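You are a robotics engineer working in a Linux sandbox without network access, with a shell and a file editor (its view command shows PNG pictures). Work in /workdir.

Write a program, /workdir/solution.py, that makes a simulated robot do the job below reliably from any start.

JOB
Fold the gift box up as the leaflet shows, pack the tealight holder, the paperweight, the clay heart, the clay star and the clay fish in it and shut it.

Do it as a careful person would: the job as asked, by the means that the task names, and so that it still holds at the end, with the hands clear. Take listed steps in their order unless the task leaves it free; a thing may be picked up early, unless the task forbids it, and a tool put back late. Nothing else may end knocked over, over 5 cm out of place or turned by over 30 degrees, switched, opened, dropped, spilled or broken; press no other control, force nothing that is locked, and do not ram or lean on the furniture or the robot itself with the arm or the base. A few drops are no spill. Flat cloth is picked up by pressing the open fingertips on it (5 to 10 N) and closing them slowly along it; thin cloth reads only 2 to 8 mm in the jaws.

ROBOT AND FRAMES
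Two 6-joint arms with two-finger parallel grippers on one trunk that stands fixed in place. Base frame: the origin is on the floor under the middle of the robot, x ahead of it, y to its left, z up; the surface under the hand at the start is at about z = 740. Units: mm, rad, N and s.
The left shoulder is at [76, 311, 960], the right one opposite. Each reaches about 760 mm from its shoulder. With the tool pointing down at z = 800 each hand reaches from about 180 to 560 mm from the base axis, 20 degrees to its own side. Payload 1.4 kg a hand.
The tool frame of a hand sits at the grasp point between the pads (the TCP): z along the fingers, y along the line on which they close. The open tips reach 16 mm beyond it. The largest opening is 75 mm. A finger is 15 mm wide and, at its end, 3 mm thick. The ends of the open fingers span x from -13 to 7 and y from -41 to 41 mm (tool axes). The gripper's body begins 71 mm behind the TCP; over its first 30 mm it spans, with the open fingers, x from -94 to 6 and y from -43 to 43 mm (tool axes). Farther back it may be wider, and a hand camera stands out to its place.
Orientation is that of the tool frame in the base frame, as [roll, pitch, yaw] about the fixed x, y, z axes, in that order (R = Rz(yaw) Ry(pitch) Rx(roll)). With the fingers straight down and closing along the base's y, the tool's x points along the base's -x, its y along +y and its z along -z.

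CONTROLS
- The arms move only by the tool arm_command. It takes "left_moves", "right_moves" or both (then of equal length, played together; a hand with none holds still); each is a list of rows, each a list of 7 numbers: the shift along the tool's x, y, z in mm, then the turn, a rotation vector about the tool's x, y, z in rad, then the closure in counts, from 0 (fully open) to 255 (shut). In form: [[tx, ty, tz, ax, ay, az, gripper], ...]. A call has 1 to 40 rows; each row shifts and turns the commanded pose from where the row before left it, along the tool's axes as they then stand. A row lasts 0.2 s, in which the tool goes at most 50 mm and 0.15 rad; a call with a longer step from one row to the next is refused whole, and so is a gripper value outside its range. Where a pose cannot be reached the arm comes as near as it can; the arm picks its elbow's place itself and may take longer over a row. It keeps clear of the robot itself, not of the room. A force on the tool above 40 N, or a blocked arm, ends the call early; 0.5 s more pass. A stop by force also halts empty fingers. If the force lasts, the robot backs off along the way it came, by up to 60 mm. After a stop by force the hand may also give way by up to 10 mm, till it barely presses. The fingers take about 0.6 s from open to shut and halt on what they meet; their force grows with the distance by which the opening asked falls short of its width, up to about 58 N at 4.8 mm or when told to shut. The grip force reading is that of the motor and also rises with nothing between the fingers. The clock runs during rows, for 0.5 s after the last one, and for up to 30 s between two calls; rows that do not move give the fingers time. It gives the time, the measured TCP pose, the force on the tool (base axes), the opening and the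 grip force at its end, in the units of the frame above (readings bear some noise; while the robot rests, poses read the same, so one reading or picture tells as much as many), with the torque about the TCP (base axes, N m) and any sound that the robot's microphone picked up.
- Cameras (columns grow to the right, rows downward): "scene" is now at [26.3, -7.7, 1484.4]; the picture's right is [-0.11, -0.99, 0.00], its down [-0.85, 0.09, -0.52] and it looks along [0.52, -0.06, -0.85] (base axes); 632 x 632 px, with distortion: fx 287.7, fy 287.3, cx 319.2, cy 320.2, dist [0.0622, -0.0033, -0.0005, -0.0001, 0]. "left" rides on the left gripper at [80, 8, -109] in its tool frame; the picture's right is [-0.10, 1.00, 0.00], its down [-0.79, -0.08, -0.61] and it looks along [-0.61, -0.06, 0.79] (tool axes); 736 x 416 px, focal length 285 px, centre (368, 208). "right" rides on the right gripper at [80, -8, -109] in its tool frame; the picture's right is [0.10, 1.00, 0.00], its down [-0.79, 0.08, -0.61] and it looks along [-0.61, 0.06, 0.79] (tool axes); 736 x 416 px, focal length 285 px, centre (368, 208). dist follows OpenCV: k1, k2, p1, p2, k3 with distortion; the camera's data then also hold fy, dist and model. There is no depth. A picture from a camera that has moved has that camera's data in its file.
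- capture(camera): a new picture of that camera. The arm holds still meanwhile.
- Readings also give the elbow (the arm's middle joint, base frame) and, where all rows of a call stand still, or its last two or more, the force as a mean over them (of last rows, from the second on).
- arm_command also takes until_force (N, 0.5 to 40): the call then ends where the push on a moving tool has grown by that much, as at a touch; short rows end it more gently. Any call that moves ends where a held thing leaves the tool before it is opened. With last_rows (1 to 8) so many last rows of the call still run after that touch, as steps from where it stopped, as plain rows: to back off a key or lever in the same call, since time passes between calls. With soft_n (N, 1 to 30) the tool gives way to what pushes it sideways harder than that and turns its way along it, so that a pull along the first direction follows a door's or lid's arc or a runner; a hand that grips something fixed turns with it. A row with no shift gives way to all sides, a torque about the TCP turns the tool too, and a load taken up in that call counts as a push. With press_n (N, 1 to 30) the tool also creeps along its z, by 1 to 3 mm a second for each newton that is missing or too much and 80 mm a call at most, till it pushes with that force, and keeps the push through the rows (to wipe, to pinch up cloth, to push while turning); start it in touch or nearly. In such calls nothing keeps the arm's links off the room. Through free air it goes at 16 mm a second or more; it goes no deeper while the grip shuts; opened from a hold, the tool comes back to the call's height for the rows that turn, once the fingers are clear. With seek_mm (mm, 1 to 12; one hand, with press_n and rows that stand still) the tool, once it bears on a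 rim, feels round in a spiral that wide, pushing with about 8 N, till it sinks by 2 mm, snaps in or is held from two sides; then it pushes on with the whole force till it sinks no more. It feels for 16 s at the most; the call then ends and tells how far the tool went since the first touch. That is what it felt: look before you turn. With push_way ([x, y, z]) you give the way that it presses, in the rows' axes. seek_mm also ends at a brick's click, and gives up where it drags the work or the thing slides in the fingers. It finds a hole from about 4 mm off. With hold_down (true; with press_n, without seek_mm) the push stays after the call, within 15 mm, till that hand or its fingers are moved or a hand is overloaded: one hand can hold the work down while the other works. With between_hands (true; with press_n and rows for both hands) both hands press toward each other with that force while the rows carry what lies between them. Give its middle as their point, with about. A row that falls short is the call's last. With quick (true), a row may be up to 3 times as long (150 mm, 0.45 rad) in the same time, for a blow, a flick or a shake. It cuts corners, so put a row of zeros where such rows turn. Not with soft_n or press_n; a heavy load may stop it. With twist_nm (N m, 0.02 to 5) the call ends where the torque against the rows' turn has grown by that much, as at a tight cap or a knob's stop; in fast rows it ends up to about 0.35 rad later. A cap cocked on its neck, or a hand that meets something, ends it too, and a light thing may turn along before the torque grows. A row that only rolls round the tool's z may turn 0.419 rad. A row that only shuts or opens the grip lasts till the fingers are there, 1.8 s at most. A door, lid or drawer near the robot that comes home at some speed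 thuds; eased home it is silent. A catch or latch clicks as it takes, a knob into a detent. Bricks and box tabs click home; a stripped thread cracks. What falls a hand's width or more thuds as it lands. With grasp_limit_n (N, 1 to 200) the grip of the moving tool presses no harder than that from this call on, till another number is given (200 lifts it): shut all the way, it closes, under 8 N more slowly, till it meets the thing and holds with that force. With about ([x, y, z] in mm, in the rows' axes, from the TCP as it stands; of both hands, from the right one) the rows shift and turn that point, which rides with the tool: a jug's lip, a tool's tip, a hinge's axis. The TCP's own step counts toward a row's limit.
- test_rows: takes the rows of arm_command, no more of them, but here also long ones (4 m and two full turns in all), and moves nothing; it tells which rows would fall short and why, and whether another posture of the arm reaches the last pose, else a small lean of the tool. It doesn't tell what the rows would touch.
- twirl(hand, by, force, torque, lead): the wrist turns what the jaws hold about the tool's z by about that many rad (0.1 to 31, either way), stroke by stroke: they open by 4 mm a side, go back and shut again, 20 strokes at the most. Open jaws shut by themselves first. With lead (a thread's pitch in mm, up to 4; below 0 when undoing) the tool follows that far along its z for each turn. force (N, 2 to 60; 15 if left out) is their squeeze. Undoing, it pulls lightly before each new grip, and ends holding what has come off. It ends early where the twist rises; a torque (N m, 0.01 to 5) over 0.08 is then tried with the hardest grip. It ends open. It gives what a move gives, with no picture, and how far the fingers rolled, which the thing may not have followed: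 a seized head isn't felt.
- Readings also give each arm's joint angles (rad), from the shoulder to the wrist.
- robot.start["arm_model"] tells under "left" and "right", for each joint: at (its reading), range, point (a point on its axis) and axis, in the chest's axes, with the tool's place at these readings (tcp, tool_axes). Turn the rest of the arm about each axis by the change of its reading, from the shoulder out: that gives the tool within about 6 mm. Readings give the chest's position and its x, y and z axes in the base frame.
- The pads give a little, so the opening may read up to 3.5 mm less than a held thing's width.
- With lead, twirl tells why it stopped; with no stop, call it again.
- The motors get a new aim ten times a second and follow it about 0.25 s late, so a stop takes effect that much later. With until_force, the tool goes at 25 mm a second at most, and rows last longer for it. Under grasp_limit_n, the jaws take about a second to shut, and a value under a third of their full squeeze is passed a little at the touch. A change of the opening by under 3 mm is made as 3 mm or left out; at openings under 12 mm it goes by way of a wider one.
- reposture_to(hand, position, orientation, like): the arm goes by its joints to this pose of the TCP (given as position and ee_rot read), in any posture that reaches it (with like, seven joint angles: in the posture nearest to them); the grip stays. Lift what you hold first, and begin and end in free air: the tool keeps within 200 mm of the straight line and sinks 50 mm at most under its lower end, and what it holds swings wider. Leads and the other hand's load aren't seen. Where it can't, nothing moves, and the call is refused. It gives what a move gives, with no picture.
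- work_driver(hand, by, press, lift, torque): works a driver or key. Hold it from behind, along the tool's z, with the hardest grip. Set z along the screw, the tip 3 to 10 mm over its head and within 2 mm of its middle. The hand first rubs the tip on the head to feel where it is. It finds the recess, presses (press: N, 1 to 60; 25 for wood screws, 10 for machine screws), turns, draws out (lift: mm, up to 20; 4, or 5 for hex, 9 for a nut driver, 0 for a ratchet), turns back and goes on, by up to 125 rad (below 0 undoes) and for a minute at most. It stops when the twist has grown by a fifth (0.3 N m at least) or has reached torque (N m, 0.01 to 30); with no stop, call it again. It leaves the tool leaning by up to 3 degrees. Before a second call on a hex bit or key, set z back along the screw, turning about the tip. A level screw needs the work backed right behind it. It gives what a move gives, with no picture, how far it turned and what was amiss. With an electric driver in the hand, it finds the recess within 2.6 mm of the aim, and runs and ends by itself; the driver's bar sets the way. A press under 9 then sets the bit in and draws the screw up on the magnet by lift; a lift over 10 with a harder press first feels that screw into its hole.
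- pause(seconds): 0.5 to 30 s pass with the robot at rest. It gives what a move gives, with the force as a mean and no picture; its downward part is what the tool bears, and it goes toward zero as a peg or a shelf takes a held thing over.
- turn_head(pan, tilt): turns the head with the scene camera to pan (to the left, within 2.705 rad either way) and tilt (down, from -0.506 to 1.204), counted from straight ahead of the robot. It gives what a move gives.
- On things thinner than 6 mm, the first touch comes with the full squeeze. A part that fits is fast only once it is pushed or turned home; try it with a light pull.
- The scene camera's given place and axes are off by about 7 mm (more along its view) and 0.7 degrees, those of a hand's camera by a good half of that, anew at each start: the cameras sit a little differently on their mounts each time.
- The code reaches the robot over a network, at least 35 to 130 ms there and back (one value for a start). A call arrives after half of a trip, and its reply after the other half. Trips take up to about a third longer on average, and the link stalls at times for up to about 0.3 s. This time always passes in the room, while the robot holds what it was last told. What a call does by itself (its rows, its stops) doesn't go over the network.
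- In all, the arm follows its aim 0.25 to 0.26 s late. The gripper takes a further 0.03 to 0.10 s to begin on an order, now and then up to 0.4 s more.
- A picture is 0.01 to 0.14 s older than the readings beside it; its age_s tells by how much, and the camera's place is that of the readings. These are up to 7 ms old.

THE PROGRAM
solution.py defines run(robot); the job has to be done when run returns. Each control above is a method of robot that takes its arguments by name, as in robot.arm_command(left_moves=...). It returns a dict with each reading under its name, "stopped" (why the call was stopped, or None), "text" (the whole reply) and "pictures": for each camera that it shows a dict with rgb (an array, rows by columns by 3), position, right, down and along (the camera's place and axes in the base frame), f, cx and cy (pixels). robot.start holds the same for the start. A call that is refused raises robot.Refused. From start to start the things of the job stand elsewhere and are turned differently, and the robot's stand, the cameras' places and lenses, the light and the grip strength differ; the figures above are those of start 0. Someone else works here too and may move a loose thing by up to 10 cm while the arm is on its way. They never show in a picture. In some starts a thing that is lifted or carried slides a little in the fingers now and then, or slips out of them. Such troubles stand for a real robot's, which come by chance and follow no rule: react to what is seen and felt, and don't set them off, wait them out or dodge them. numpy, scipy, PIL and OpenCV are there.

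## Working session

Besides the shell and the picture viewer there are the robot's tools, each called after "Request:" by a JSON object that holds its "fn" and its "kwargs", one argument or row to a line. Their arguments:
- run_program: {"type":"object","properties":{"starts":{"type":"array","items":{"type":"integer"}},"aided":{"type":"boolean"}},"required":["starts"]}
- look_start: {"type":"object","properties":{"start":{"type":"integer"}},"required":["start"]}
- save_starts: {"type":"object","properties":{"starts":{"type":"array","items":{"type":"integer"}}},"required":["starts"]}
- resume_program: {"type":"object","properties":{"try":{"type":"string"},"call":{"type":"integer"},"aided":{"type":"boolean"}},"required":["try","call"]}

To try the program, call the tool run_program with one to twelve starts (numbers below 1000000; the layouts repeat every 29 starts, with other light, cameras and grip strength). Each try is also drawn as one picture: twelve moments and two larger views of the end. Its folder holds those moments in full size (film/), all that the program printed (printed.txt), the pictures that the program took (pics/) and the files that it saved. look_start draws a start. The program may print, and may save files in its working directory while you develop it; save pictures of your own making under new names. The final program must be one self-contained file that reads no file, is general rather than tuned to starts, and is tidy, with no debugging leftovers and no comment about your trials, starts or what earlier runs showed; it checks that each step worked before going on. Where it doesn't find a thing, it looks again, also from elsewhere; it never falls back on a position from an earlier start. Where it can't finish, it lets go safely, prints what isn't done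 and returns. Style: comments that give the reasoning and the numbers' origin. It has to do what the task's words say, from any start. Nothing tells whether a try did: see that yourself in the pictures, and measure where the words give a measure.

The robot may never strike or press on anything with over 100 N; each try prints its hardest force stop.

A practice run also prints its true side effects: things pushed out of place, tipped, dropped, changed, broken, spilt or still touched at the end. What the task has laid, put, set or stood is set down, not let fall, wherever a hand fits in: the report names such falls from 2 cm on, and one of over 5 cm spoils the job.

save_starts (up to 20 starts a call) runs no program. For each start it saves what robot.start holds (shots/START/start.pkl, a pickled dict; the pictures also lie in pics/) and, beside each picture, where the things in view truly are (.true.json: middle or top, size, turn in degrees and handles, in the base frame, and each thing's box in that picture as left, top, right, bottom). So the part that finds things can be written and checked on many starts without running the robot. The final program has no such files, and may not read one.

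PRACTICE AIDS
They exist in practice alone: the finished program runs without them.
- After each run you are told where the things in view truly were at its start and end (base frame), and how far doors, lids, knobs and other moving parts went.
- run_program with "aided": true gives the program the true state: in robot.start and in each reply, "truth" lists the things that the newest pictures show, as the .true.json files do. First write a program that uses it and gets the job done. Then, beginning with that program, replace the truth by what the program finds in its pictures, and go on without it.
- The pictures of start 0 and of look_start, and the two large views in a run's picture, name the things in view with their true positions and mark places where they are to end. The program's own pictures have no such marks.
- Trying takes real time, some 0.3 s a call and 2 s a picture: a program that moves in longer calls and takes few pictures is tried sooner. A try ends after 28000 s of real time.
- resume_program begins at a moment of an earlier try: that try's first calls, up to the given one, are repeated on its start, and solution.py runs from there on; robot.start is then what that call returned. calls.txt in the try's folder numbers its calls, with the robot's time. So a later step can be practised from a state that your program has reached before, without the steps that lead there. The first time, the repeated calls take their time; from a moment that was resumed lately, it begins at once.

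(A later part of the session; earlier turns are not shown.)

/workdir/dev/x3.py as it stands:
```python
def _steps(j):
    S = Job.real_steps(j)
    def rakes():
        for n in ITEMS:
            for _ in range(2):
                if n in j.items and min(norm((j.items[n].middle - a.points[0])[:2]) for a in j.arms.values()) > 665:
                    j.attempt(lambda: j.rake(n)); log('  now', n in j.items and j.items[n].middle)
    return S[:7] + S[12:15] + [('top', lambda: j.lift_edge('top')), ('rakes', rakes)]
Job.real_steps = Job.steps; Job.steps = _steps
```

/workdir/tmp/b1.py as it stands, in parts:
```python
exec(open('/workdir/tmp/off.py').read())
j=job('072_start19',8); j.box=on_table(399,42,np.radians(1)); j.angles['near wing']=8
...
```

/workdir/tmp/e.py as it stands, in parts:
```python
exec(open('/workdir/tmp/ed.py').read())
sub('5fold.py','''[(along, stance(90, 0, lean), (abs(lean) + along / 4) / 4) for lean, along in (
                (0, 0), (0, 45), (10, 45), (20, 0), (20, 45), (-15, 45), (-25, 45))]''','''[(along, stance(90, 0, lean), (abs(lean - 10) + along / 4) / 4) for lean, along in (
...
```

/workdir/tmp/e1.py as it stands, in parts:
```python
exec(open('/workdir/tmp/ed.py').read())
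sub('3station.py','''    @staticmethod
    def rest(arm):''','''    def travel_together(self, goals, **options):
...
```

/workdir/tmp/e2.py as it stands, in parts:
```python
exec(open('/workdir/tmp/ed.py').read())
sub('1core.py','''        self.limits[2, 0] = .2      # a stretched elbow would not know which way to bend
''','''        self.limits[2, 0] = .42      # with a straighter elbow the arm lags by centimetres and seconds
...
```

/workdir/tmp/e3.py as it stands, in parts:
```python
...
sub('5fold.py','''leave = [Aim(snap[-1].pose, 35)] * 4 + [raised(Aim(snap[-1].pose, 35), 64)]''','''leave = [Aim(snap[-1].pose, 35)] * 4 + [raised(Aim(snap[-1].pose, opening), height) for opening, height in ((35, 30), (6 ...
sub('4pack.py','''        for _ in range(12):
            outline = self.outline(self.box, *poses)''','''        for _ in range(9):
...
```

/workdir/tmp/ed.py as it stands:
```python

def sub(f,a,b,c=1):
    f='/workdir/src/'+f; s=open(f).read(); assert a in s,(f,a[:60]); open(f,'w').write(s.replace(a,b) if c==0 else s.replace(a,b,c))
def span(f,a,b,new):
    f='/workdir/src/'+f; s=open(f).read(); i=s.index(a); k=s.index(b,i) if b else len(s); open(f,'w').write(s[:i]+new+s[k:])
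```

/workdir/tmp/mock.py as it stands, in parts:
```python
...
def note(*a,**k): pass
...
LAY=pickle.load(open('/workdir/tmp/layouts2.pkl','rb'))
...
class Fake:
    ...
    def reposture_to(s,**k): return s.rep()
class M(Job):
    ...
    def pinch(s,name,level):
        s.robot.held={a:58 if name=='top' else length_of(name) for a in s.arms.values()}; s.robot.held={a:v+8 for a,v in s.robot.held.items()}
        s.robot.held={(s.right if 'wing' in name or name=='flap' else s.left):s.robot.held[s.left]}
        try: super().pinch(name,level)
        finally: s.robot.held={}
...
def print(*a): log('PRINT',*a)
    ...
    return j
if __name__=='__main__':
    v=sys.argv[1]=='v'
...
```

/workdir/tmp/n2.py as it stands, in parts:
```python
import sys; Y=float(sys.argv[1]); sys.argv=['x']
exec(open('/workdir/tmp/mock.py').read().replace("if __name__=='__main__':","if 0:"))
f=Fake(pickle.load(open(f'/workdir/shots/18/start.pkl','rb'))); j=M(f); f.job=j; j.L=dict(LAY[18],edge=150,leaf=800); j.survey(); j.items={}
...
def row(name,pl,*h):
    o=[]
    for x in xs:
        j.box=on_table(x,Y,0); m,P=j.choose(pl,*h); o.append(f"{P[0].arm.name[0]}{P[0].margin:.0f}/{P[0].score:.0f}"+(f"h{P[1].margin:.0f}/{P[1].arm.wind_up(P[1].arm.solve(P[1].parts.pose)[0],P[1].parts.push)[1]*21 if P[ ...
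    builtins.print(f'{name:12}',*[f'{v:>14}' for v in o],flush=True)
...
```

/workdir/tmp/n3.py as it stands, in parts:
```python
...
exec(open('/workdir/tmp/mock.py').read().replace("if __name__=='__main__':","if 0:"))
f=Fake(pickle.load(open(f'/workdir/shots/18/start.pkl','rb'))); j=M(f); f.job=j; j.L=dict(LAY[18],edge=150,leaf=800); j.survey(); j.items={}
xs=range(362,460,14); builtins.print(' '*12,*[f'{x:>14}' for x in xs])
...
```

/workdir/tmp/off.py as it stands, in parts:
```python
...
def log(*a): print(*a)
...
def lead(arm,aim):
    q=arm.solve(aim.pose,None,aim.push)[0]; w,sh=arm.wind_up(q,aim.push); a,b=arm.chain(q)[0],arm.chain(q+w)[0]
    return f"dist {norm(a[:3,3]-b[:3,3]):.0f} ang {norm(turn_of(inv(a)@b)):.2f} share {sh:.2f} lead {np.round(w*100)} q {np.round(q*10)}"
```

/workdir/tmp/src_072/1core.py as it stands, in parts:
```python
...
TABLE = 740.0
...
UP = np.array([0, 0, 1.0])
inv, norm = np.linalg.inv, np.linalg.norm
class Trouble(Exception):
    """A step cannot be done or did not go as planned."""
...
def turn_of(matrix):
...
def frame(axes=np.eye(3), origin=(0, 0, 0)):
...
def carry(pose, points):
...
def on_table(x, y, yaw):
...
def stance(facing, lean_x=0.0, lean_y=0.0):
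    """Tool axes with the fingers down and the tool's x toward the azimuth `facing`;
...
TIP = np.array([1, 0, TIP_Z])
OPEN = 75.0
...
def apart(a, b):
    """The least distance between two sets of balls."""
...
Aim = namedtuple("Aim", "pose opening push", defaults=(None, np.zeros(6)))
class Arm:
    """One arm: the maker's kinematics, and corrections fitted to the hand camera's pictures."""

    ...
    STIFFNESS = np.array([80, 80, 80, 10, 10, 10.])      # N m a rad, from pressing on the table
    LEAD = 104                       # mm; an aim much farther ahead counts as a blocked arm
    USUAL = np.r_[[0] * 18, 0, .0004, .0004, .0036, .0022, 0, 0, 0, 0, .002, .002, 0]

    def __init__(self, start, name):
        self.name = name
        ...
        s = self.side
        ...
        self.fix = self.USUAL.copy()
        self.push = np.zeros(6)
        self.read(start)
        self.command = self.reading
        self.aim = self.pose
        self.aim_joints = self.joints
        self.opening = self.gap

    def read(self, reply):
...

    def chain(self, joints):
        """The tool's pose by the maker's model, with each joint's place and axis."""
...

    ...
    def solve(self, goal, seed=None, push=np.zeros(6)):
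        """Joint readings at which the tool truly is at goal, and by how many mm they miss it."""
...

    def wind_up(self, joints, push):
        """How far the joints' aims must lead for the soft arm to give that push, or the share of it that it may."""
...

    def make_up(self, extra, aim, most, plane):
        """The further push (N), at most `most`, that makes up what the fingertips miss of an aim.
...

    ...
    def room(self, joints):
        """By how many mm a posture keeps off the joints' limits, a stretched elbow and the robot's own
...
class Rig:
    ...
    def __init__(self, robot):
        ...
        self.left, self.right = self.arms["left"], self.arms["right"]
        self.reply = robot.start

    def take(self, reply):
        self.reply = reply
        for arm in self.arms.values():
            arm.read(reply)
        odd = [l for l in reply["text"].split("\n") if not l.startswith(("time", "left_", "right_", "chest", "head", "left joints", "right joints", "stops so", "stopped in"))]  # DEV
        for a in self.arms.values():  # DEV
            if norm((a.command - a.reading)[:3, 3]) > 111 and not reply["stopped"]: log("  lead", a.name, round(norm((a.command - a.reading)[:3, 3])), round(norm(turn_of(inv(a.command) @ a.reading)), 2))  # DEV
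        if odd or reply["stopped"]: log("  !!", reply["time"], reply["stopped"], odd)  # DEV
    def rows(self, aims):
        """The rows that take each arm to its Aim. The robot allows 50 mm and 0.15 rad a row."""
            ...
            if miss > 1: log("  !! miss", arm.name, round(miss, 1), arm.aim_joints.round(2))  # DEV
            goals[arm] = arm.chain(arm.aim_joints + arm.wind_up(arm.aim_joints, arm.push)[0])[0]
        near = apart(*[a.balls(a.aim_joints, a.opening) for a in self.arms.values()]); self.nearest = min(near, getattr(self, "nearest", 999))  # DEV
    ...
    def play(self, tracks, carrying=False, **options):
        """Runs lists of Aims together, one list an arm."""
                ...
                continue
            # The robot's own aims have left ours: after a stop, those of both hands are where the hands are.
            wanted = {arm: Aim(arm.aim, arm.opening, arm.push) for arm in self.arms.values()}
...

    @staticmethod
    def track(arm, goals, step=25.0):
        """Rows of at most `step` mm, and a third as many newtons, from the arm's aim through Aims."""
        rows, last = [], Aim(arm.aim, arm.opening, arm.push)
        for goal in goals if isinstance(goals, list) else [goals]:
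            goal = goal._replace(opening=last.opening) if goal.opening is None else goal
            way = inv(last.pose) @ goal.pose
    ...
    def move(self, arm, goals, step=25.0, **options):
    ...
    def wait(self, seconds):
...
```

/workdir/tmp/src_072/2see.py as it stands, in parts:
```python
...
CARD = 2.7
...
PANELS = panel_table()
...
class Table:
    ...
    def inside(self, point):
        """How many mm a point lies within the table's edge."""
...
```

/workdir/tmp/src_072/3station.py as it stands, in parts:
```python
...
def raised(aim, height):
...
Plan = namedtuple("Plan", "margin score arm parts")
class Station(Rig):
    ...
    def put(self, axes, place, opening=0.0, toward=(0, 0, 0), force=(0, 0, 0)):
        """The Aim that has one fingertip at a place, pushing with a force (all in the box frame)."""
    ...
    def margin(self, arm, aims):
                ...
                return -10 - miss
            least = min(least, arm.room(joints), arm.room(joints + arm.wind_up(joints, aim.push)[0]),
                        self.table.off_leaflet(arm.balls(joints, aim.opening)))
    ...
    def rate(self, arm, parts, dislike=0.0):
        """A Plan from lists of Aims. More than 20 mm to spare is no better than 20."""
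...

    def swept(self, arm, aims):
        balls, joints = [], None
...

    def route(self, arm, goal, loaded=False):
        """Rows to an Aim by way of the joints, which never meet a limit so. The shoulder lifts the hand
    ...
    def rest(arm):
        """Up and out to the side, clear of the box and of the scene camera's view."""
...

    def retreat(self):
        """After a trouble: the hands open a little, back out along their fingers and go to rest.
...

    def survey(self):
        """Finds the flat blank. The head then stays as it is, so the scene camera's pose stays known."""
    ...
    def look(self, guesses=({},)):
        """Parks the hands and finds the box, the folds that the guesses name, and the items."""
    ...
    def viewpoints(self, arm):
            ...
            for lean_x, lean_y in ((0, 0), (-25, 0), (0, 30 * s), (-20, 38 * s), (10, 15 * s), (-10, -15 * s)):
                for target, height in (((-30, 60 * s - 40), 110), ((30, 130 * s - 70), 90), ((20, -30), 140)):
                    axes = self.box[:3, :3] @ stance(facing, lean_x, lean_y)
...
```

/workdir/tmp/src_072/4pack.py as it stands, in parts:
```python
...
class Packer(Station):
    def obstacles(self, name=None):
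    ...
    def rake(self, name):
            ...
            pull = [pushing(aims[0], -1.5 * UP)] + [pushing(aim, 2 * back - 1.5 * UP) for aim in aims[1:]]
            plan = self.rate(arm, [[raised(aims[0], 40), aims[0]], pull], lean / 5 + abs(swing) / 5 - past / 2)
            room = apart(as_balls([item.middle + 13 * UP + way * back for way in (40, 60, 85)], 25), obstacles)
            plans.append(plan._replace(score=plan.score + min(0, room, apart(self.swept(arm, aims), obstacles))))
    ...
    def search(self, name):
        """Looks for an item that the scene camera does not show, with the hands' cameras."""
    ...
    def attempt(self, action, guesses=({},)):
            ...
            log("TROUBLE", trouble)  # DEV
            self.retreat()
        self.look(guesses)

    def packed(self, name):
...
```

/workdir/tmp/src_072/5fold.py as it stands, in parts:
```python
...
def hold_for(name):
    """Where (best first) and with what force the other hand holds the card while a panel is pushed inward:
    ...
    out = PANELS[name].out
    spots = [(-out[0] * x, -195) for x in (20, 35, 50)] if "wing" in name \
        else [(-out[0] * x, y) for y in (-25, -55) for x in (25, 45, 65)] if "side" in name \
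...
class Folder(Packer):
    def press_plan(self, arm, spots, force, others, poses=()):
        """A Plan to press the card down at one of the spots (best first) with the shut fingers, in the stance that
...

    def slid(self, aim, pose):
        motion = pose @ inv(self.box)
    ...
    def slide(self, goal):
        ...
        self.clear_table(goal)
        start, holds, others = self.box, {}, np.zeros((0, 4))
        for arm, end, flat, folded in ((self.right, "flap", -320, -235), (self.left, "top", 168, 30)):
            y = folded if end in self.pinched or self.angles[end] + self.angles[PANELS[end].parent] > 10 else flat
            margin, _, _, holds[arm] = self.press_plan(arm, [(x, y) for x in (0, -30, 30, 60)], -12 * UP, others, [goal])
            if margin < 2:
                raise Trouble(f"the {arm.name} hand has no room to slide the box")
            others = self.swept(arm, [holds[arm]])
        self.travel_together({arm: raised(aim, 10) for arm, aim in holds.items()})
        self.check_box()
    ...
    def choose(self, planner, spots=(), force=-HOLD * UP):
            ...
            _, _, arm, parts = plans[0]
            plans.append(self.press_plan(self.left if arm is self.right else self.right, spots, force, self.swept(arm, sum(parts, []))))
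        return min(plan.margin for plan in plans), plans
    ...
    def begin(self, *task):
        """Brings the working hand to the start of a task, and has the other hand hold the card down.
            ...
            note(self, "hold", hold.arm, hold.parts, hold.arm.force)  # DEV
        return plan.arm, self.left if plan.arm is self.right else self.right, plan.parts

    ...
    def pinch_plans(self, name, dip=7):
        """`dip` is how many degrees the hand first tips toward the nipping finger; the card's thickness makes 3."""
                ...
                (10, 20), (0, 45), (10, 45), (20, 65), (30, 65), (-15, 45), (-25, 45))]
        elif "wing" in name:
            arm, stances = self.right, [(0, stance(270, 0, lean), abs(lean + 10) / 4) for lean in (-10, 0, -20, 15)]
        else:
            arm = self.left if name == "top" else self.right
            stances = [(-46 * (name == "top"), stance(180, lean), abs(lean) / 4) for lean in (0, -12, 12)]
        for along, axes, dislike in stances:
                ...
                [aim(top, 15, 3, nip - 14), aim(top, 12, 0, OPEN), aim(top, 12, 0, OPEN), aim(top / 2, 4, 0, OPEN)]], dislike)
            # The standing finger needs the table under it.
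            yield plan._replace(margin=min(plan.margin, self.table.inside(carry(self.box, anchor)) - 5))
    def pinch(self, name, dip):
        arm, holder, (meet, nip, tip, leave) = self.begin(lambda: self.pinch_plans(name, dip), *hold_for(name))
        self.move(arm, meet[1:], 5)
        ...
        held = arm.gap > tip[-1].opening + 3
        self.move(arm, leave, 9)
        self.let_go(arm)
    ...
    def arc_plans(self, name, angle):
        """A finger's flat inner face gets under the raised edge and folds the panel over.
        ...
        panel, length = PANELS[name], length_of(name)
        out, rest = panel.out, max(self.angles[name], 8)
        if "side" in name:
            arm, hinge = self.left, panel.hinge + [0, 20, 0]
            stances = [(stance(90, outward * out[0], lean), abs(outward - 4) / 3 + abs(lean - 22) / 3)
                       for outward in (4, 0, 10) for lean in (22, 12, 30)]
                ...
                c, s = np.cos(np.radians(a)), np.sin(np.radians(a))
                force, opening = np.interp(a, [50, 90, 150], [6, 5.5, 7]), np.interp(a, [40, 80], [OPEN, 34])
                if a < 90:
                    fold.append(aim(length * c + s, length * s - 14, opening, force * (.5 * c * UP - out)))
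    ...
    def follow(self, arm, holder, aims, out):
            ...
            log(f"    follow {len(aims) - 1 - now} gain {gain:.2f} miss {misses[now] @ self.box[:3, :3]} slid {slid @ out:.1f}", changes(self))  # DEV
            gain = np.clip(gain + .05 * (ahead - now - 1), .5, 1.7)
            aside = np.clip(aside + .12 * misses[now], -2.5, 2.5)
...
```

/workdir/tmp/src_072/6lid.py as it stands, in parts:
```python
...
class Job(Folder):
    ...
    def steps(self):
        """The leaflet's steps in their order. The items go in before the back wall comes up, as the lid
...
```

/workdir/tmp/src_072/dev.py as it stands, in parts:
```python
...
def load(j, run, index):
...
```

```bash
cd /workdir; cat > tmp/e11.py <<'EOF'
exec(open('/workdir/tmp/ed.py').read())
# ---- core
sub('1core.py', "    LEAD = 104                       # mm; an aim much farther ahead counts as a blocked arm\n", "")
sub('1core.py', """        self.push = np.zeros(6)
        self.read(start)
        self.command = self.reading
        self.aim = self.pose
        self.aim_joints = self.joints
        self.opening = self.gap
""", """        self.read(start)
        self.settle()
        self.opening = self.gap
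""")
sub('1core.py', "    def chain(self, joints):", '''    def settle(self, push=np.zeros(6)):
        """Takes the arm's aim to be where it is, with that push."""
        self.push = push
        self.aim, self.aim_joints = self.pose, self.joints
        self.command = self.chain(self.wound(self.joints, push))[0] @ inv(self.chain(self.joints)[0]) @ self.reading

    def chain(self, joints):''')
span('1core.py', "    def wind_up(self", "    def make_up(self", '''    def wound(self, joints, push):
        """The joints' aims at which the soft arm gives that push."""
        tool, points, axes = self.chain(joints)
        return joints + (np.cross(axes, tool[:3, 3] - points) @ push[:3] + axes @ push[3:]) / 1000 / self.STIFFNESS

    def lasting(self, aim, joints=None):
        """The Aim with as much of its push as a call may end on. An arm that ends more than
        50 mm, and 3.3 mm for each newton, off its command counts as blocked."""
        if not aim.push.any():
            return aim
        joints = self.solve(aim.pose, joints, aim.push)[0]
        lead = norm((self.chain(self.wound(joints, aim.push))[0] - self.chain(joints)[0])[:3, 3])
        return aim._replace(push=aim.push * 40 / max(40, lead - 3.2 * norm(aim.push[:3])))

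''')
sub('1core.py', """        self.reply = robot.start

""", """        self.reply = robot.start
        self.unsure = set()      # the arms whose command a stop has changed

    def other(self, arm):
        return self.left if arm is self.right else self.right

""")
sub('1core.py', """            if norm((a.command - a.reading)[:3, 3]) > 111 and not reply["stopped"]: log("  lead", a.name, round(norm((a.command - a.reading)[:3, 3])), round(norm(turn_of(inv(a.command) @ a.reading)), 2))  # DEV""",
"""            if reply["stopped"] or norm((a.command - a.reading)[:3, 3]) > 47 + 3.3 * norm(a.push[:3]): log("  lead", a.name, round(norm((a.command - a.reading)[:3, 3])), a.push[:3], a.force)  # DEV""")
sub('1core.py', "arm.chain(arm.aim_joints + arm.wind_up(arm.aim_joints, arm.push)[0])[0]", "arm.chain(arm.wound(arm.aim_joints, arm.push))[0]")
span('1core.py', "            # The robot's own aims have left ours", "    @staticmethod\n    def track", '''            row = re.search(r"row (\\d+)", stopped or self.reply["text"].split("out of reach")[1])
            index = rows[min(first + int(row.group(1) if row else 1), len(rows)) - 1][0]
            wanted = {arm: Aim(arm.aim, arm.opening, arm.push) for arm in self.arms.values()} | steps[index]
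            # A stop makes both hands' commands the measured poses; a row that falls short keeps its push.
            for arm in self.arms.values() if stopped else tracks:
                arm.settle(wanted[arm].push * (not stopped))
                self.unsure.add(arm)
            if carrying or "left the tool" not in stopped:
                raise Trouble(stopped or "a pose was out of reach")
            # Card that yields between the jaws counts as a lost load, so the pushes are built up again.
            self.play({arm: self.track(arm, aim, 9) for arm, aim in wanted.items()}, **options)
            return self.play({arm: [aims[arm] for aims in steps[index:]] for arm in tracks}, **options)

''')
sub('1core.py', """        for goal in goals if isinstance(goals, list) else [goals]:
""", """        goals = goals if isinstance(goals, list) else [goals]
        for goal in goals[:-1] + [arm.lasting(goals[-1])]:
""")
# ---- station
sub('3station.py', "arm.room(joints + arm.wind_up(joints, aim.push)[0]),", "arm.room(arm.wound(joints, aim.push)),")
span('3station.py', "    def swept(self", "    def route(self", '''    def swept(self, arm, aims, wound=False):
        """Balls that cover the arm at all the Aims, or where its commands then are."""
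        balls, joints = [], None
        for aim in aims:
            joints = arm.solve(aim.pose, joints)[0]
            balls.append(arm.balls(arm.wound(joints, aim.push * wound), aim.opening))
        return np.vstack(balls or np.zeros((1, 0, 4)))

''')
span('3station.py', "    def retreat(self", "    def survey(self", '''    def back_out(self, arm):
        """Eases a push off, opens jaws that hold something, and draws the hand back and up."""
        gripping = arm.squeeze > 2 and arm.opening > 0 or 1 < arm.gap > arm.opening + 1
        here = Aim(arm.pose, min(OPEN, arm.gap + 16) if gripping else arm.opening)
        back = Aim(here.pose @ frame(origin=[0, 0, -12]), here.opening)
        self.move(arm, [here] * 4 + [back, raised(back, 45)], 12)
        arm.settle()

    def retreat(self):
        """After a trouble the hands go to rest; the one that holds the box down lets go last.
        Where they are in each other's way, they take turns."""
        arms = sorted(set(self.arms.values()) - self.parked, key=lambda arm: (norm(arm.push[:3]), arm.name))
        self.unsure.update(arms)
        for step in [partial(self.back_out, arm) for arm in arms] \\
                + [partial(self.park, *arms) for arms in ((), [self.right], [self.left], [self.right])]:
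            try:
                step()
            except Trouble as trouble:
                print(f"While the hands backed out: {trouble}")

    def regain(self):
        """Rows only tell changes, so an arm that a stop has left unsure is given its resting pose anew."""
        for arm in sorted(self.unsure, key=lambda arm: arm.name):
            joints = arm.solve(self.rest(arm))[0]
            pose = arm.chain(joints)[0]
            try:
                self.take(self.robot.reposture_to(hand=arm.name, position=pose[:3, 3].tolist(), like=np.insert(joints, 2, 0).tolist(),
                                                  orientation=Rotation.from_matrix(pose[:3, :3]).as_euler("xyz").tolist()))
            except self.robot.Refused as refusal:
                print(f"The {arm.name} hand cannot go to rest: {refusal}")
                continue
            arm.command, arm.aim, arm.aim_joints, arm.push = pose, self.rest(arm), joints, np.zeros(6)
            self.parked.add(arm)
            self.unsure.remove(arm)

''')
sub('3station.py', "((20, -30), 140)):", "((20, -30), 140), ((-60, -110 * s - 30), 100)):")
sub('4pack.py', """            self.retreat()
        self.look(guesses)""", """            self.retreat()
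        self.regain()
        self.look(guesses)""")
# ---- fold
sub('5fold.py', "for x in (20, 35, 50)] if", "for x in (20, 35, 50, 65)] if")
span('5fold.py', "    def press_plan(self", "    def slid(self", '''    def press_plan(self, arm, spots, force, beside=(), poses=()):
        """A Plan to press the card down at one of the spots (best first) with the shut fingers, in the stance that
        keeps farthest from the other hand's Aims `beside`; with `poses`, also when the box has slid to those."""
        things, best = self.obstacles(), Plan(-99, -99, arm, None)
        others, commands = (self.swept(self.other(arm), beside, wound) for wound in (False, True))
        for (rank, spot), facing, (lean_x, lean_y) in product(enumerate(spots), (180, 150, 210, 120, 240), (
                (0, 10), (0, 25), (0, 35), (-18, 20), (18, 20), (-15, 33), (-30, 10))):
            aim = self.put(stance(facing, lean_x, lean_y * arm.side), np.r_[spot, CARD], force=force)
            joints = arm.solve(aim.pose)[0]
            aim = arm.lasting(aim, joints)
            aims = [aim] + [self.slid(aim, pose) for pose in poses]
            wound, balls = arm.wound(joints, aim.push), arm.balls(joints, 0)
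            # A wrist that is wound up far makes the fingertip wander, and takes from the push.
            dislike = 25 * np.abs(wound - joints)[3:].sum() + 30 * (1 - norm(aim.push[:3]) / norm(force)) + rank
            # The robot keeps its own arms apart by their commands, which lead the hands.
            margin = min(30, apart(balls, others), apart(arm.balls(wound, 0), commands) - 4, 3 * apart(balls, things),
                         3 * (balls[:, 2] - balls[:, 3] - TABLE + 10).min(), *(3 * self.table.inside(carry(a.pose, TIP)) - 20 for a in aims))
            if margin - dislike > best.score:
                margin = min(margin, 2 * self.margin(arm, aims))
                best = max(best, Plan(margin, margin - dislike, arm, aim), key=lambda plan: plan.score)
        return best

''')
sub('5fold.py', "start, holds, others = self.box, {}, np.zeros((0, 4))", "start, holds = self.box, {}")
sub('5fold.py', "-12 * UP, others, [goal])", "-12 * UP, list(holds.values()), [goal])")
sub('5fold.py', "            others = self.swept(arm, [holds[arm]])\n", "")
sub('5fold.py', "self.press_plan(self.left if arm is self.right else self.right, spots, force, self.swept(arm, sum(parts, []))))", "self.press_plan(self.other(arm), spots, force, sum(parts, [])))")
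sub('5fold.py', "return plan.arm, self.left if plan.arm is self.right else self.right, plan.parts", "return plan.arm, self.other(plan.arm), plan.parts")
sub('5fold.py', '''        elif "wing" in name:
            arm, stances = self.right, [(0, stance(270''', '''        elif name == "near wing":
            arm, stances = self.left, [(0, stance(90, 0, lean), abs(lean - 10) / 4) for lean in (10, 0, 20)]
        elif name == "far wing":
            arm, stances = self.right, [(0, stance(270''')
span('5fold.py', "            plan = self.rate(arm, [\n                [raised(aim(-dip", "            # The standing finger needs", '''            meet = [aim(-dip, press, push, off=9) for press, push in ((0, 0), (2, 0))] \\
                + [aim(-dip, press, push) for press, push in ((2, 3), (2, 8), (9, 3))]
            stand = [aim(tilt, press, push) for tilt, press, push in (
                (-dip, 8, 5), (-dip, 7, 7), (-dip, 7, 9), (-2.5, 7, 9), (-1.5, 9, 9), (-.5, 11, 10), (.5, 14, 10), (1, 16, 10))]
            tip = [aim(tilt, 16, 10, nip - 14) for tilt in [2] * 5 + [*np.linspace(3, top, 13)] + [top] * 5]
            ease = [arm.lasting(aim(top, 15, push, nip - 14)) if push == 2 else aim(top, 15, push, nip - 14) for push in (8, 6, 4, 2, 2)]
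            leave = [aim(top, 12, 0, OPEN), aim(top, 12, 0, OPEN), aim(top / 2, 4, 0, OPEN)]
            plan = self.rate(arm, [[raised(meet[0], 14)] + meet, stand + tip + ease, leave], dislike)
''')
span('5fold.py', "        arm, holder, (meet, nip, tip, leave) = self.begin", "        self.move(arm, leave, 9)", '''        arm, holder, (meet, nip, leave) = self.begin(lambda: self.pinch_plans(name, dip), *hold_for(name))
        self.move(arm, meet[1:], 5)
        note(self, "met", arm, meet[-1], tilt=True)  # DEV
        # All in one call, which must not end while the arm pushes inward so hard.
        self.play({arm: nip}, grasp_limit_n=10)
        note(self, "tipped", arm, nip[-1], tilt=True)  # DEV
        self.wait(3)
        note(self, "waited", arm, nip[-1], tilt=True)  # DEV
        held = arm.gap > nip[-1].opening + 3
''')
sub('5fold.py', '''        elif "wing" in name:
            arm, hinge = self.right, panel.hinge + [0, 15, 0]
            stances = [(stance(270, outward * out[0], lean), abs(outward - 4) / 2 + abs(lean + 28) / 3)
                       for outward in (4, 1) for lean in (-28, -18, -8)]
''', '''        elif "wing" in name:
            arm, hinge = self.left if name == "near wing" else self.right, panel.hinge + [0, 15, 0]
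            stances = [(stance(180 - 90 * arm.side, outward * out[0], lean * arm.side), (15 - outward) / 4 - lean / 3)
                       for outward in (15, 9, 4) for lean in ((22, 12) if arm is self.left else (28, 18, 8))]
''')
sub('5fold.py', '''                force, opening = np.interp(a, [50, 90, 150], [6, 5.5, 7]), np.interp(a, [40, 80], [OPEN, 34])
''', '''                force = np.interp(a, [50, 75, 90, 130, 140, 150], forces) * np.clip((a - rest) / 35, .2, 1)
                opening = np.interp(a, [40, 80], [OPEN, 34])
''')
sub('5fold.py', '''        out, rest = panel.out, max(self.angles[name], 8)
''', '''        out, rest = panel.out, max(self.angles[name], 8)
        # A side takes more at the end, where its ears meet the walls.
        forces = [6, 5, 4.3, 4.3, 6, 7] if "side" in name else [5.5, 4.5, 3.8, 3.9, 4, 4]
''')
sub('5fold.py', "gain + .05 * (ahead - now - 1), .5, 1.7)", "gain + .05 * (ahead - now - 1), .6, 1.5)")
EOF
python tmp/e11.py && grep -n "wind_up\|LEAD" src/*.py tmp/off.py tmp/n2.py tmp/mock.py dev/x3.py
python - <<'EOF'
s=open('/workdir/tmp/off.py').read()
s=s.replace("w,sh=arm.wind_up(q,aim.push);","w=arm.wound(q,aim.push)-q; sh=norm(arm.lasting(aim).push)/(norm(aim.push)+1e-9);")
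open('/workdir/tmp/off.py','w').write(s)
s=open('/workdir/tmp/n2.py').read()
s=s.replace("P[1].arm.wind_up(P[1].arm.solve(P[1].parts.pose)[0],P[1].parts.push)[1]*21","norm(P[1].parts.push[:3])")
open('/workdir/tmp/n2.py','w').write(s)
s=open('/workdir/tmp/mock.py').read()
s=s.replace("s.right if 'wing' in name or name=='flap' else s.left","s.right if name in ('far wing','flap') else s.left")
open('/workdir/tmp/mock.py','w').write(s)
EOF
python --version; (time python tmp/n2.py 10) 2>&1 | cut -c1-125
```

```text
tmp/off.py:12:    q=arm.solve(aim.pose,None,aim.push)[0]; w,sh=arm.wind_up(q,aim.push); a,b=arm.chain(q)[0],arm.chain(q+w)[0]
tmp/n2.py:8:        j.box=on_table(x,Y,0); m,P=j.choose(pl,*h); o.append(f"{P[0].arm.name[0]}{P[0].margin:.0f}/{P[0].score:.0f}"+(f"h{P[1].margin:.0f}/{P[1].arm.wind_up(P[1].arm.solve(P[1].parts.pose)[0],P[1].parts.push)[1]*21 if P[1].parts else 0:.0f}" if len(P)>1 else ''))
Python 3.13.15
                        350            362            374            386            398            410            422
p near side        l-15/-16         l-3/-4     l9/8h29/19   l21/19h28/19   l33/19h26/18   l45/19h30/15   l47/19h30/15
a near side      l5/4h30/22   l17/16h30/22   l22/20h30/22   l34/20h30/22   l38/20h30/22   l40/20h30/22   l42/20h30/21
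p far side     l17/14h30/22   l26/13h30/22   l21/13h30/22   l24/11h30/22    l18/9h30/22     l9/0h30/22       l-35/-45
a far side     l33/20h30/22   l29/20h30/22   l24/20h30/22   l26/19h30/22   l21/19h30/22   l24/16h30/22   l18/14h30/22
near front e    l12/9h30/21   l19/17h30/21   l22/18h30/21   l24/18h30/21   l26/18h30/21   l28/18h30/21   l30/18h30/21
far front ea   l39/20h30/21   l36/20h30/21   l32/20h30/21   l28/20h30/21   l24/20h30/21   l18/18h30/21   l12/12h30/21
near back ea    r12/7h30/21   r24/16h30/21   r34/16h30/21   r36/16h30/21   r20/17h30/21   r22/18h30/21   r24/18h30/21
far back ear   r24/20h30/21   r25/20h30/21   r24/20h30/21   r19/19h30/21   r12/12h30/21           r0/0       r-25/-27
p top          l38/20h30/22   l40/20h30/22   l43/20h30/22   l45/20h30/22   l48/20h30/22   l50/20h30/22   l49/20h30/22
prise          l43/20h30/11   l45/20h30/10   l48/20h30/10   l51/20h30/10   l54/20h30/10   l57/20h30/10   l56/20h30/10
crease         l43/20h30/22   l46/20h30/22   l49/20h30/22   l51/20h30/22   l54/20h30/22   l57/20h30/22   l56/20h30/22
hoist          l30/20h25/22   l28/20h26/22   l25/20h27/22   l22/20h28/22   l19/19h29/22   l45/15h23/22   l42/15h24/22
roll           l44/20h30/22   l46/20h30/22   l49/20h30/22   l48/20h30/22   l45/20h30/22   l42/20h30/22   l39/20h30/22
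p far wing      r37/20h3/11    r39/20h9/12    r36/20h7/12    r32/20h6/12    r27/20h8/11    r21/20h8/11   r17/15h15/12
a far wing     r28/29h29/22   r23/29h30/22   r19/28h30/22   r35/28h30/22   r30/28h30/22   r25/28h30/21   r20/27h30/20
p near wing        l-27/-30       l-43/-45       l-37/-39       l-30/-32       l-38/-40       l-36/-39       l-19/-21
a near wing   l10/15h-14/22  l14/20h-11/22   l16/23h-4/22   l21/27h-8/22   l18/25h-8/22  l15/22h-11/22  l10/18h-18/22
p flap         r44/20h30/22   r46/20h30/22   r49/20h30/22   r52/20h30/21   r55/20h30/22   r58/20h30/22   r55/20h30/22
a flap         r45/20h30/22   r48/20h30/22   r50/20h30/22   r53/20h30/21   r56/20h30/22   r56/20h30/22   r53/20h30/22

real	1m43.660s
user	1m42.490s
sys	0m0.264s
```

```bash
cd /workdir; ls -lt tmp | head -12; cat > tmp/w1.py <<'EOF'
import sys; sys.argv=['x']
exec(open('/workdir/tmp/mock.py').read().replace("if __name__=='__main__':","if 0:"))
f=Fake(pickle.load(open(f'/workdir/shots/18/start.pkl','rb'))); j=M(f); f.job=j; j.L=dict(LAY[18],edge=150,leaf=800); j.survey(); j.items={}
P=builtins.print
j.box=on_table(380,10,0)
for n in PANELS:
    if 'side' in n or 'ear' in n or n=='front': j.angles[n]=88
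j.angles.update({'top':88,'inner':91,'far wing':94})
for p in j.pinch_plans('near wing'):
    P('pinch',p.margin,[round(j.margin(p.arm,[a])) for a in sum(p.parts,[])[::3]])
for p in j.arc_plans('near wing',158):
    al=sum(p.parts,[])
    o,c=j.swept(j.left,al),j.swept(j.left,al,True)
    best=[]
    for x,y in ((50,-195),(65,-195),(65,-260),(40,-280),(0,-285),(20,-320)):
        h=j.press_plan(j.right,[(x,y)],hold_for('near wing')[1],al)
        if h.parts is None: continue
        q=j.right.solve(h.parts.pose)[0]
        best.append((x,y,round(h.margin),round(apart(j.right.balls(q,0),o)),round(apart(j.right.balls(j.right.wound(q,h.parts.push),0),c))))
    P('arc',round(p.margin),p.parts[0][0].pose[:3,2],best)
EOF
python tmp/w1.py
```

```text
total 11304
-rw-r--r-- 1 agent agent  110245 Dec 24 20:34 sol_cat.py
-rw-r--r-- 1 agent agent    5677 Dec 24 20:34 mock.py
-rw-r--r-- 1 agent agent    1766 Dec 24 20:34 n2.py
-rw-r--r-- 1 agent agent     830 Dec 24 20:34 off.py
-rw-r--r-- 1 agent agent   12711 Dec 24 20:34 e11.py
drwxr-xr-x 2 agent agent    4096 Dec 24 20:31 src_072
-rw-r--r-- 1 agent agent     337 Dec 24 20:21 b1.py
-rw-r--r-- 1 agent agent     780 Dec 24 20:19 b2.py
-rw-r--r-- 1 agent agent     449 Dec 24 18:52 m4.txt
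-rw-r--r-- 1 agent agent     278 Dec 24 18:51 m15.txt
-rw-r--r-- 1 agent agent     894 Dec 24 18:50 n3.py
pinch -65.59986273046349 [-66, -67, -67, -72, -76, -77, -77, -81, -85, -90, -94, -95, -95, -95, -95]
pinch -88.90795235850456 [-89, -90, -90, -93, -95, -97, -97, -100, -103, -107, -110, -112, -112, -112, -112]
pinch -42.92118212109827 [16, 15, 15, 10, 4, 0, 0, -43, -55, -63, -70, -72, -72, -72, -72]
arc 22 [ 0.2 -0.4 -0.9] [(50, -195, -14, 12, -10), (65, -195, -18, 4, -11), (65, -260, -2, 1, 10), (40, -280, 30, 51, 47), (0, -285, 30, 36, 55), (20, -320, 30, 37, 40)]
arc -49 [ 0.3 -0.2 -0.9] [(50, -195, -8, 4, 0), (65, -195, -13, 23, -9), (65, -260, -1, 45, 7), (40, -280, 30, 53, 36), (0, -285, 30, 33, 40), (20, -320, 30, 48, 41)]
arc 15 [ 0.1 -0.4 -0.9] [(50, -195, -18, 6, -14), (65, -195, -21, 7, -17), (65, -260, -2, 1, 10), (40, -280, 30, 39, 39), (0, -285, 26, 26, 51), (20, -320, 29, 33, 33)]
arc -41 [ 0.2 -0.2 -1. ] [(50, -195, -13, 16, -9), (65, -195, -14, 22, -10), (65, -260, -2, 26, 20), (40, -280, 29, 54, 33), (0, -285, 30, 33, 42), (20, -320, 30, 51, 36)]
arc 7 [ 0.1 -0.4 -0.9] [(50, -195, -20, 3, -16), (65, -195, -28, -17, -22), (65, -260, -2, -2, 4), (40, -280, 29, 30, 33), (0, -285, 19, 19, 47), (20, -320, 30, 35, 39)]
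arc -53 [ 0.1 -0.2 -1. ] [(50, -195, -13, 25, -9), (65, -195, -18, 3, -14), (65, -260, -2, 13, 9), (40, -280, 29, 55, 33), (0, -285, 30, 36, 44), (20, -320, 30, 61, 37)]
```

```bash
cd /workdir; cat tmp/b1.py tmp/b2.py; for d in runs/072*; do echo $d; awk '/near wing/{p=1} /== .*flap/{p=0} p' $d/out.txt | cut -c1-130 | head -34 | grep -v '^ look'; done | head -90
```

```text
exec(open('/workdir/tmp/off.py').read())
j=job('072_start19',8); j.box=on_table(399,42,np.radians(1)); j.angles['near wing']=8
m,(plan,hold)=j.choose(lambda: j.arc_plans('near wing',158),*hold_for('near wing'))
print(m,'hold',lead(hold.arm,hold.parts))
for a in plan.parts[0][-2:]+plan.parts[1][::5]: print(lead(plan.arm,a), a.push[:3])
import pickle, glob, numpy as np
from scipy.spatial.transform import Rotation as R
np.set_printoptions(precision=0, suppress=True, linewidth=200)
rows=[]
for f in glob.glob('runs/076*/probe.pkl'):
  D=pickle.load(open(f,'rb'))
  for i,d in enumerate(D):
    last = i+1==len(D) or D[i+1]['f']<d['f']
    if d['stop'] or last:
        e=D[i-1] if d['stop'] else d
        c,r=e['c'],e['r']; rv=R.from_matrix(c[:3,:3]@r[:3,:3].T).as_rotvec()
        dq=(e['qc']-e['q'])*1000
        rows.append((dq[3], f"{str(d['probe']):20s} {d['f']:.0f} {(d['stop'] or '')[15:16]:1s} {'B' if 'block' in (d['stop'] or '') else ' '} dt {d['dt']:.1f} d {np.linalg.norm((c-r)[:3,3]):4.0f} {(c-r)[:3,3]} a {np.linalg.norm(rv):.2f} dq {dq} F {e['F']} q {e['q']*100}"))
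for _,l in sorted(rows): print(l)
runs/072_start10
runs/072_start14
runs/072_start15
== 8 fold the near wing up (call 274, 676 s, real 1029, near -4)
  plan right 1.7 13.6 [ 0.1  0.2 -1. ]
    slid r miss [-2.4 -0.5 -0.5] x [1.3 4.6 0. ] gap 0.0 38.4  fw=94.9 ffe=-11.7 
    slid l miss [-5.2 -3.8 -1.3] x [0.8 3.7 0. ] gap 0.0 38.5  
  plan right 13.9 20.0 [ 0.1  0.2 -1. ] (10, array([  24.8, -197.3,    4.3]))
   misfit 0.02
    hold l miss [ 1.1 -0.6 -7.7] x [ 1.3  1.7 17.5] gap 0.0 38.4  
    met r miss [-2.9  1.8 -1.1]  gap 52.5 3.4 tilt [ 0.4  1.2 -0.1] err [-1.8 -0.4] 0.2
    stood r miss [-2.6  0.6  0.4]  gap 52.2 1.9 tilt [ 0.4  0.9 -0. ] nw=3.2 
    nip r miss [-2.   0.7  0.4]  gap 50.4 11.1 tilt [ 0.6  1.2 -0.1] 
  !! 736.4 None ['right hand out of reach, approached as far as the arm can: row 11 (row 11: the arm would meet the other arm; sho
TROUBLE a pose was out of reach
  !! 737.4 None ['left hand out of reach, approached as far as the arm can: row 2 (row 2: the arm would meet the other arm; short 
  lead left 655 1.14
  !! 738.2 None ['left hand out of reach, approached as far as the arm can: row 1 (row 1: the arm would meet the other arm; short 
  lead left 652 1.14
  item clay heart left [393.3 460.8 740. ] [0.5 3.4 0. ] 1.09 46 42 [ 0.  0. -1.] err [-5.7  1.8]
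  held 42.6 19.0 [-0.2 -1.7 -0.9]
  down 42.6 [-0.9 -0.8 -0.9]
  plan right 14.2 11.7 [-0.   0.4 -0.9] (25, array([  52.7, -198.9,    5.4]))
    hold l miss [ 0.3 -0.8 -7.5] x [ 1.8  1.8 18.3] gap 0.0 38.8  nw=6.2 
    met r miss [-0.6  2.5 -0.7]  gap 52.1 3.4 tilt [0.6 0.3 0. ] err [-1.5 -0.6] 0.7
    stood r miss [-0.7  1.2  0.1]  gap 51.9 3.3 tilt [0.2 0.4 0.2] nw=9.6 
    nip r miss [ 0.   1.3 -0. ]  gap 50.0 10.6 tilt [0.3 0.5 0.1] 
    tipped r miss [-0.4  1.5 -0.2]  gap 46.8 8.7 tilt [ 0.3  0.3 -0. ] nw=31.7 
    waited r miss [-0.4  1.7 -0.3]  gap 46.8 8.2 tilt [ 0.3  0.3 -0. ] 
  plan right 39.0 20.0 [-0.1  0.5 -0.9] (25, array([  52.7, -198.9,    5.4]))
    hold l miss [ 0.5 -0.2 -7.7] x [ 1.2  1.7 18. ] gap 0.0 38.9  nw=13.3 
    follow 36 gain 1.00 miss [ 3.   0.  -2.3] slid 0.0 nw=41.5
    follow 27 gain 1.10 miss [ 2.   0.  -4.6] slid -0.8 nw=74.4
runs/072_start19
== 8 fold the near wing up (call 248, 607 s, real 971, near -51)
  plan right 7.0 15.5 [ 0.1  0.2 -1. ] (20, array([  39.8, -197.3,    4.3]))
  item clay heart left [328.3 270.5 740. ] [-0.8 -1.   0. ] 1.07 46 37 [ 0.  0. -1.] err [ 0.5 -5. ]
  held 43.4 15.9 [1.7 0.1 0.4]
  down 43.4 [0.1 1.4 0.3]
    slid r miss [-2.8  0.7 -0.4] x [0.7 5.2 0. ] gap 0.0 39.0  fw=96.5 
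    slid l miss [ 2.1 -0.4 -0.3] x [4.7 2.8 0. ] gap 0.0 40.1  
  plan right 19.6 20.0 [ 0.1  0.2 -1. ] (20, array([  39.8, -197.3,    4.3]))
    hold l miss [ 2.6  2.2 -4.6] x [ 5.2 -1.5 13.3] gap 0.0 40.6  
    met r miss [-2.2 -0.5 -0.5]  gap 52.3 3.8 tilt [-0.1  0.8 -0. ] err [-0.6  0.2] -0.1
    stood r miss [-2.1 -1.3  0.4]  gap 52.1 2.1 tilt [-0.1  0.8 -0.3] nw=4.1 
    nip r miss [-1.9 -1.3  0.6]  gap 50.9 11.0 tilt [-0.   1.1 -0.5] 
    tipped r miss [-1.2 -0.9  0.6]  gap 47.3 7.3 tilt [ 0.2  1.3 -0.4] nw=24.7 
    waited r miss [-1.2 -0.9  0.6]  gap 47.3 7.2 tilt [ 0.2  1.3 -0.4] 
  plan right 21.6 20.0 [ 0.1  0.5 -0.9] (24, array([  55.3, -195. ,    4.1]))
    hold l miss [ 3.3  2.8 -5.1] x [-1.8  3.3 12.5] gap 0.0 39.9  nw=8.6 
    follow 36 gain 1.00 miss [ 0.3  0.  -1. ] slid 0.0 nw=31.6
    follow 35 gain 1.10 miss [ 1.2  0.  -3.3] slid -3.5 nw=39.5
    follow 34 gain 1.20 miss [ 2.7  0.  -2.6] slid -4.7 
  !! 733.2 stopped in row 1 (right hand): the arm was blocked (hand on something outside); the commanded pose is now the measured 
TROUBLE stopped in row 1 (right hand): the arm was blocked (hand on something outside); the commanded pose is now the measured one
  plan right 22.6 20.0 [ 0.1  0.2 -1. ] (20, array([  39.8, -197.3,    4.3]))
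    hold l miss [ 1.5  2.9 -4.3] x [-0.5  4.5 14.4] gap 0.0 40.7  nw=18.5 
    met r miss [-5.8 -1.5 -2.6]  gap 52.6 3.2 tilt [-0.1  1.7 -0.6] err [-0.7  0.1] 0.0
    stood r miss [-4.3 -2.2  0.7]  gap 52.3 1.8 tilt [-0.5  1.3 -0.5] nw=20.7 
    nip r miss [-3.6 -2.1  0.6]  gap 49.9 8.6 tilt [-0.3  1.2 -0.6] nw=22.3 
    tipped r miss [-2.  -2.1  0.7]  gap 43.2 8.0 tilt [-0.5  0.8 -0.6] nw=43.5 
    waited r miss [-2.1 -2.2  0.7]  gap 43.2 7.7 tilt [-0.6  0.9 -0.6] 
  plan right 24.6 20.0 [ 0.   0.5 -0.9] (24, array([  55.3, -195. ,    4.1]))
runs/072_start20
runs/072_start22
== 8 fold the near wing up (call 246, 600 s, real 1016, near -8)
  plan right 19.2 19.2 [ 0.1  0.2 -1. ] (18, array([  39.8, -197.3,    4.3]))
    hold l miss [ 1.2  2.8 -3. ] x [-0.5  3.9 14.6] gap 0.0 42.3  fw=94.8 
    met r miss [-0.6 -1.  -1.3]  gap 52.3 4.0 tilt [-0.3  0.5 -0.1] err [-0.5  0.4] -0.2
    stood r miss [-1.1 -0.1 -0. ]  gap 52.0 2.5 tilt [-0.2  0.5  0. ] nw=3.4 
    nip r miss [-0.4 -0.3 -0.4]  gap 49.9 14.0 tilt [ 0.   0.3 -0.1] nw=5.0 
    tipped r miss [-1.3 -0.7 -0.4]  gap 48.6 6.5 tilt [-0.   0.5 -0.2] nw=25.9 
    waited r miss [-1.5 -0.7 -0.5]  gap 48.6 6.4 tilt [-0.   0.5 -0.2] 
  plan right 21.6 20.0 [ 0.   0.5 -0.9] (23, array([  40.3, -195. ,    4.1]))
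    hold l miss [ 2.   3.2 -4.3] x [ 1.8 -0.8 11.2] gap 0.0 42.3  nw=9.6 
    follow 35 gain 1.00 miss [ 0.9  0.  -0.1] slid 0.0 nw=36.8
    follow 34 gain 1.05 miss [ 0.9 -0.  -2.3] slid -2.6 nw=42.4
    follow 34 gain 1.15 miss [ 0.9 -0.  -3. ] slid -3.7 
    follow 33 gain 1.30 miss [ 2.5 -0.  -2. ] slid -4.2 
    follow 30 gain 1.40 miss [ 1.8 -0.  -2. ] slid -4.3 nw=50.5
    follow 5 gain 1.40 miss [-33.8   0.  -26.7] slid -7.2 nw=66.8
    follow 0 gain 0.50 miss [15.3  0.   7.5] slid -7.9 nw=59.5
    dwelt r miss [7.3 7.8 8.4]  gap 33.5 0.0  err [-8.3 -0.9] -1.9
  plan right 24.4 20.0 [ 0.   0.5 -0.9] (23, array([  40.3, -195. ,    4.1]))
  !! 704.5 stopped in row 13 (left hand): the arm was blocked (hand on something outside); the commanded pose is now the measured 
TROUBLE stopped in row 13 (left hand): the arm was blocked (hand on something outside); the commanded pose is now the measured one
  plan right 24.4 20.0 [ 0.   0.5 -0.9] (23, array([  40.3, -195. ,    4.1]))
  !! 739.7 stopped in row 13 (left hand): the arm was blocked (hand on something outside); the commanded pose is now the measured 
TROUBLE stopped in row 13 (left hand): the arm was blocked (hand on something outside); the commanded pose is now the measured one
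  plan right 24.3 20.0 [ 0.   0.5 -0.9] (23, array([  40.3, -195. ,    4.1]))
```

```bash
cd /workdir; python - <<'EOF'
exec(open('/workdir/tmp/ed.py').read())
sub('5fold.py', '''[(0, stance(90, 0, lean), abs(lean - 10) / 4) for lean in (10, 0, 20)]''', '''[(along, stance(90, 0, lean), (lean - 20 + along / 3) / 4) for lean in (20, 26, 32) for along in (0, 25)]''')
sub('5fold.py', '''spots = [(-out[0] * x, -195) for x in (20, 35, 50, 65)] if "wing" in name \\''', '''spots = [(-out[0] * x, y) for y in ((-250, -265, -280) if name == "near wing" else (-195, -170)) for x in (15, 35)] if "wing" in name \\''')
EOF
cat > tmp/w1.py <<'EOF'
import sys; sys.argv=['x']
exec(open('/workdir/tmp/mock.py').read().replace("if __name__=='__main__':","if 0:"))
f=Fake(pickle.load(open(f'/workdir/shots/18/start.pkl','rb'))); j=M(f); f.job=j; j.L=dict(LAY[18],edge=150,leaf=800); j.survey(); j.items={}
P=builtins.print
for n in PANELS:
    if 'side' in n or 'ear' in n or n=='front': j.angles[n]=88
j.angles.update({'top':88,'inner':91,'far wing':94})
def hs(p,name):
    h=j.press_plan(j.other(p.arm),*hold_for(name),sum(p.parts,[]))
    return round(h.margin), carry(inv(j.box)@h.parts.pose,TIP)[:2].round(), round(norm(h.parts.push[:3]))
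for x,y in ((375,10),(400,10),(375,45),(400,45)):
    j.box=on_table(x,y,0); P(x,y)
    P(' pinch',[(round(p.margin),hs(p,'near wing')) if p.margin>3 else round(p.margin) for p in j.pinch_plans('near wing')])
    P(' arc',[(round(p.margin),hs(p,'near wing')) if p.margin>3 else round(p.margin) for p in j.arc_plans('near wing',158)])
    j.angles['far wing']=0
    P(' far',[(round(p.margin),hs(p,'far wing')) if p.margin>3 else round(p.margin) for p in j.pinch_plans('far wing')])
    j.angles['far wing']=94
EOF
python tmp/w1.py | sed 's/array//g; s/np.float64//g'
```

```text
375 10
 pinch [-38, -46, -38, (14, (30, ([  15., -265.]), 22)), (16, (30, ([  35., -280.]), 22)), (16, (30, ([  15., -265.]), 22))]
 arc [(17, (30, ([  15., -265.]), 22)), -45, (17, (30, ([  35., -280.]), 22)), -37, (9, (30, ([  35., -280.]), 22)), -51]
 far [(36, (19, ([ -31., -167.]), 14)), (33, (12, ([ -31., -167.]), 14)), (38, (26, ([ -31., -167.]), 14)), (27, (11, ([ -32., -165.]), 12))]
400 10
 pinch [-40, -33, -11, -26, (5, (30, ([  35., -280.]), 22)), (20, (30, ([  15., -265.]), 22))]
 arc [(18, (30, ([  15., -265.]), 22)), -33, (8, (30, ([  15., -280.]), 22)), -52, -17, -62]
 far [(26, (17, ([ -31., -167.]), 14)), (23, (12, ([ -12., -165.]), 11)), (28, (26, ([ -31., -167.]), 14)), (14, (11, ([ -32., -165.]), 11))]
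375 45
 pinch [-16, (16, (30, ([  15., -280.]), 22)), (16, (30, ([  35., -280.]), 22)), (17, (30, ([  15., -265.]), 22)), (16, (30, ([  15., -280.]), 22)), (16, (30, ([  15., -265.]), 22))]
 arc [(17, (30, ([  15., -265.]), 22)), (18, (30, ([  40., -278.]), 22)), (27, (30, ([  15., -280.]), 22)), (10, (29, ([  35., -280.]), 22)), (28, (30, ([  35., -280.]), 22)), -18]
 far [(33, (19, ([ -31., -167.]), 17)), (29, (17, ([ -31., -167.]), 17)), (37, (26, ([ -31., -167.]), 17)), (20, (11, ([ -32., -165.]), 14))]
400 45
 pinch [-36, (4, (30, ([  15., -280.]), 22)), (8, (30, ([  35., -280.]), 22)), (22, (30, ([  15., -265.]), 22)), (24, (30, ([  15., -280.]), 22)), (33, (30, ([  15., -265.]), 22))]
 arc [(33, (30, ([  15., -265.]), 22)), (11, (28, ([  15., -280.]), 22)), (27, (30, ([  15., -280.]), 22)), -16, (21, (30, ([  35., -280.]), 22)), -46]
 far [(22, (19, ([ -31., -167.]), 16)), (17, (14, ([ -31., -167.]), 16)), (27, (26, ([ -31., -167.]), 16)), 2]
```

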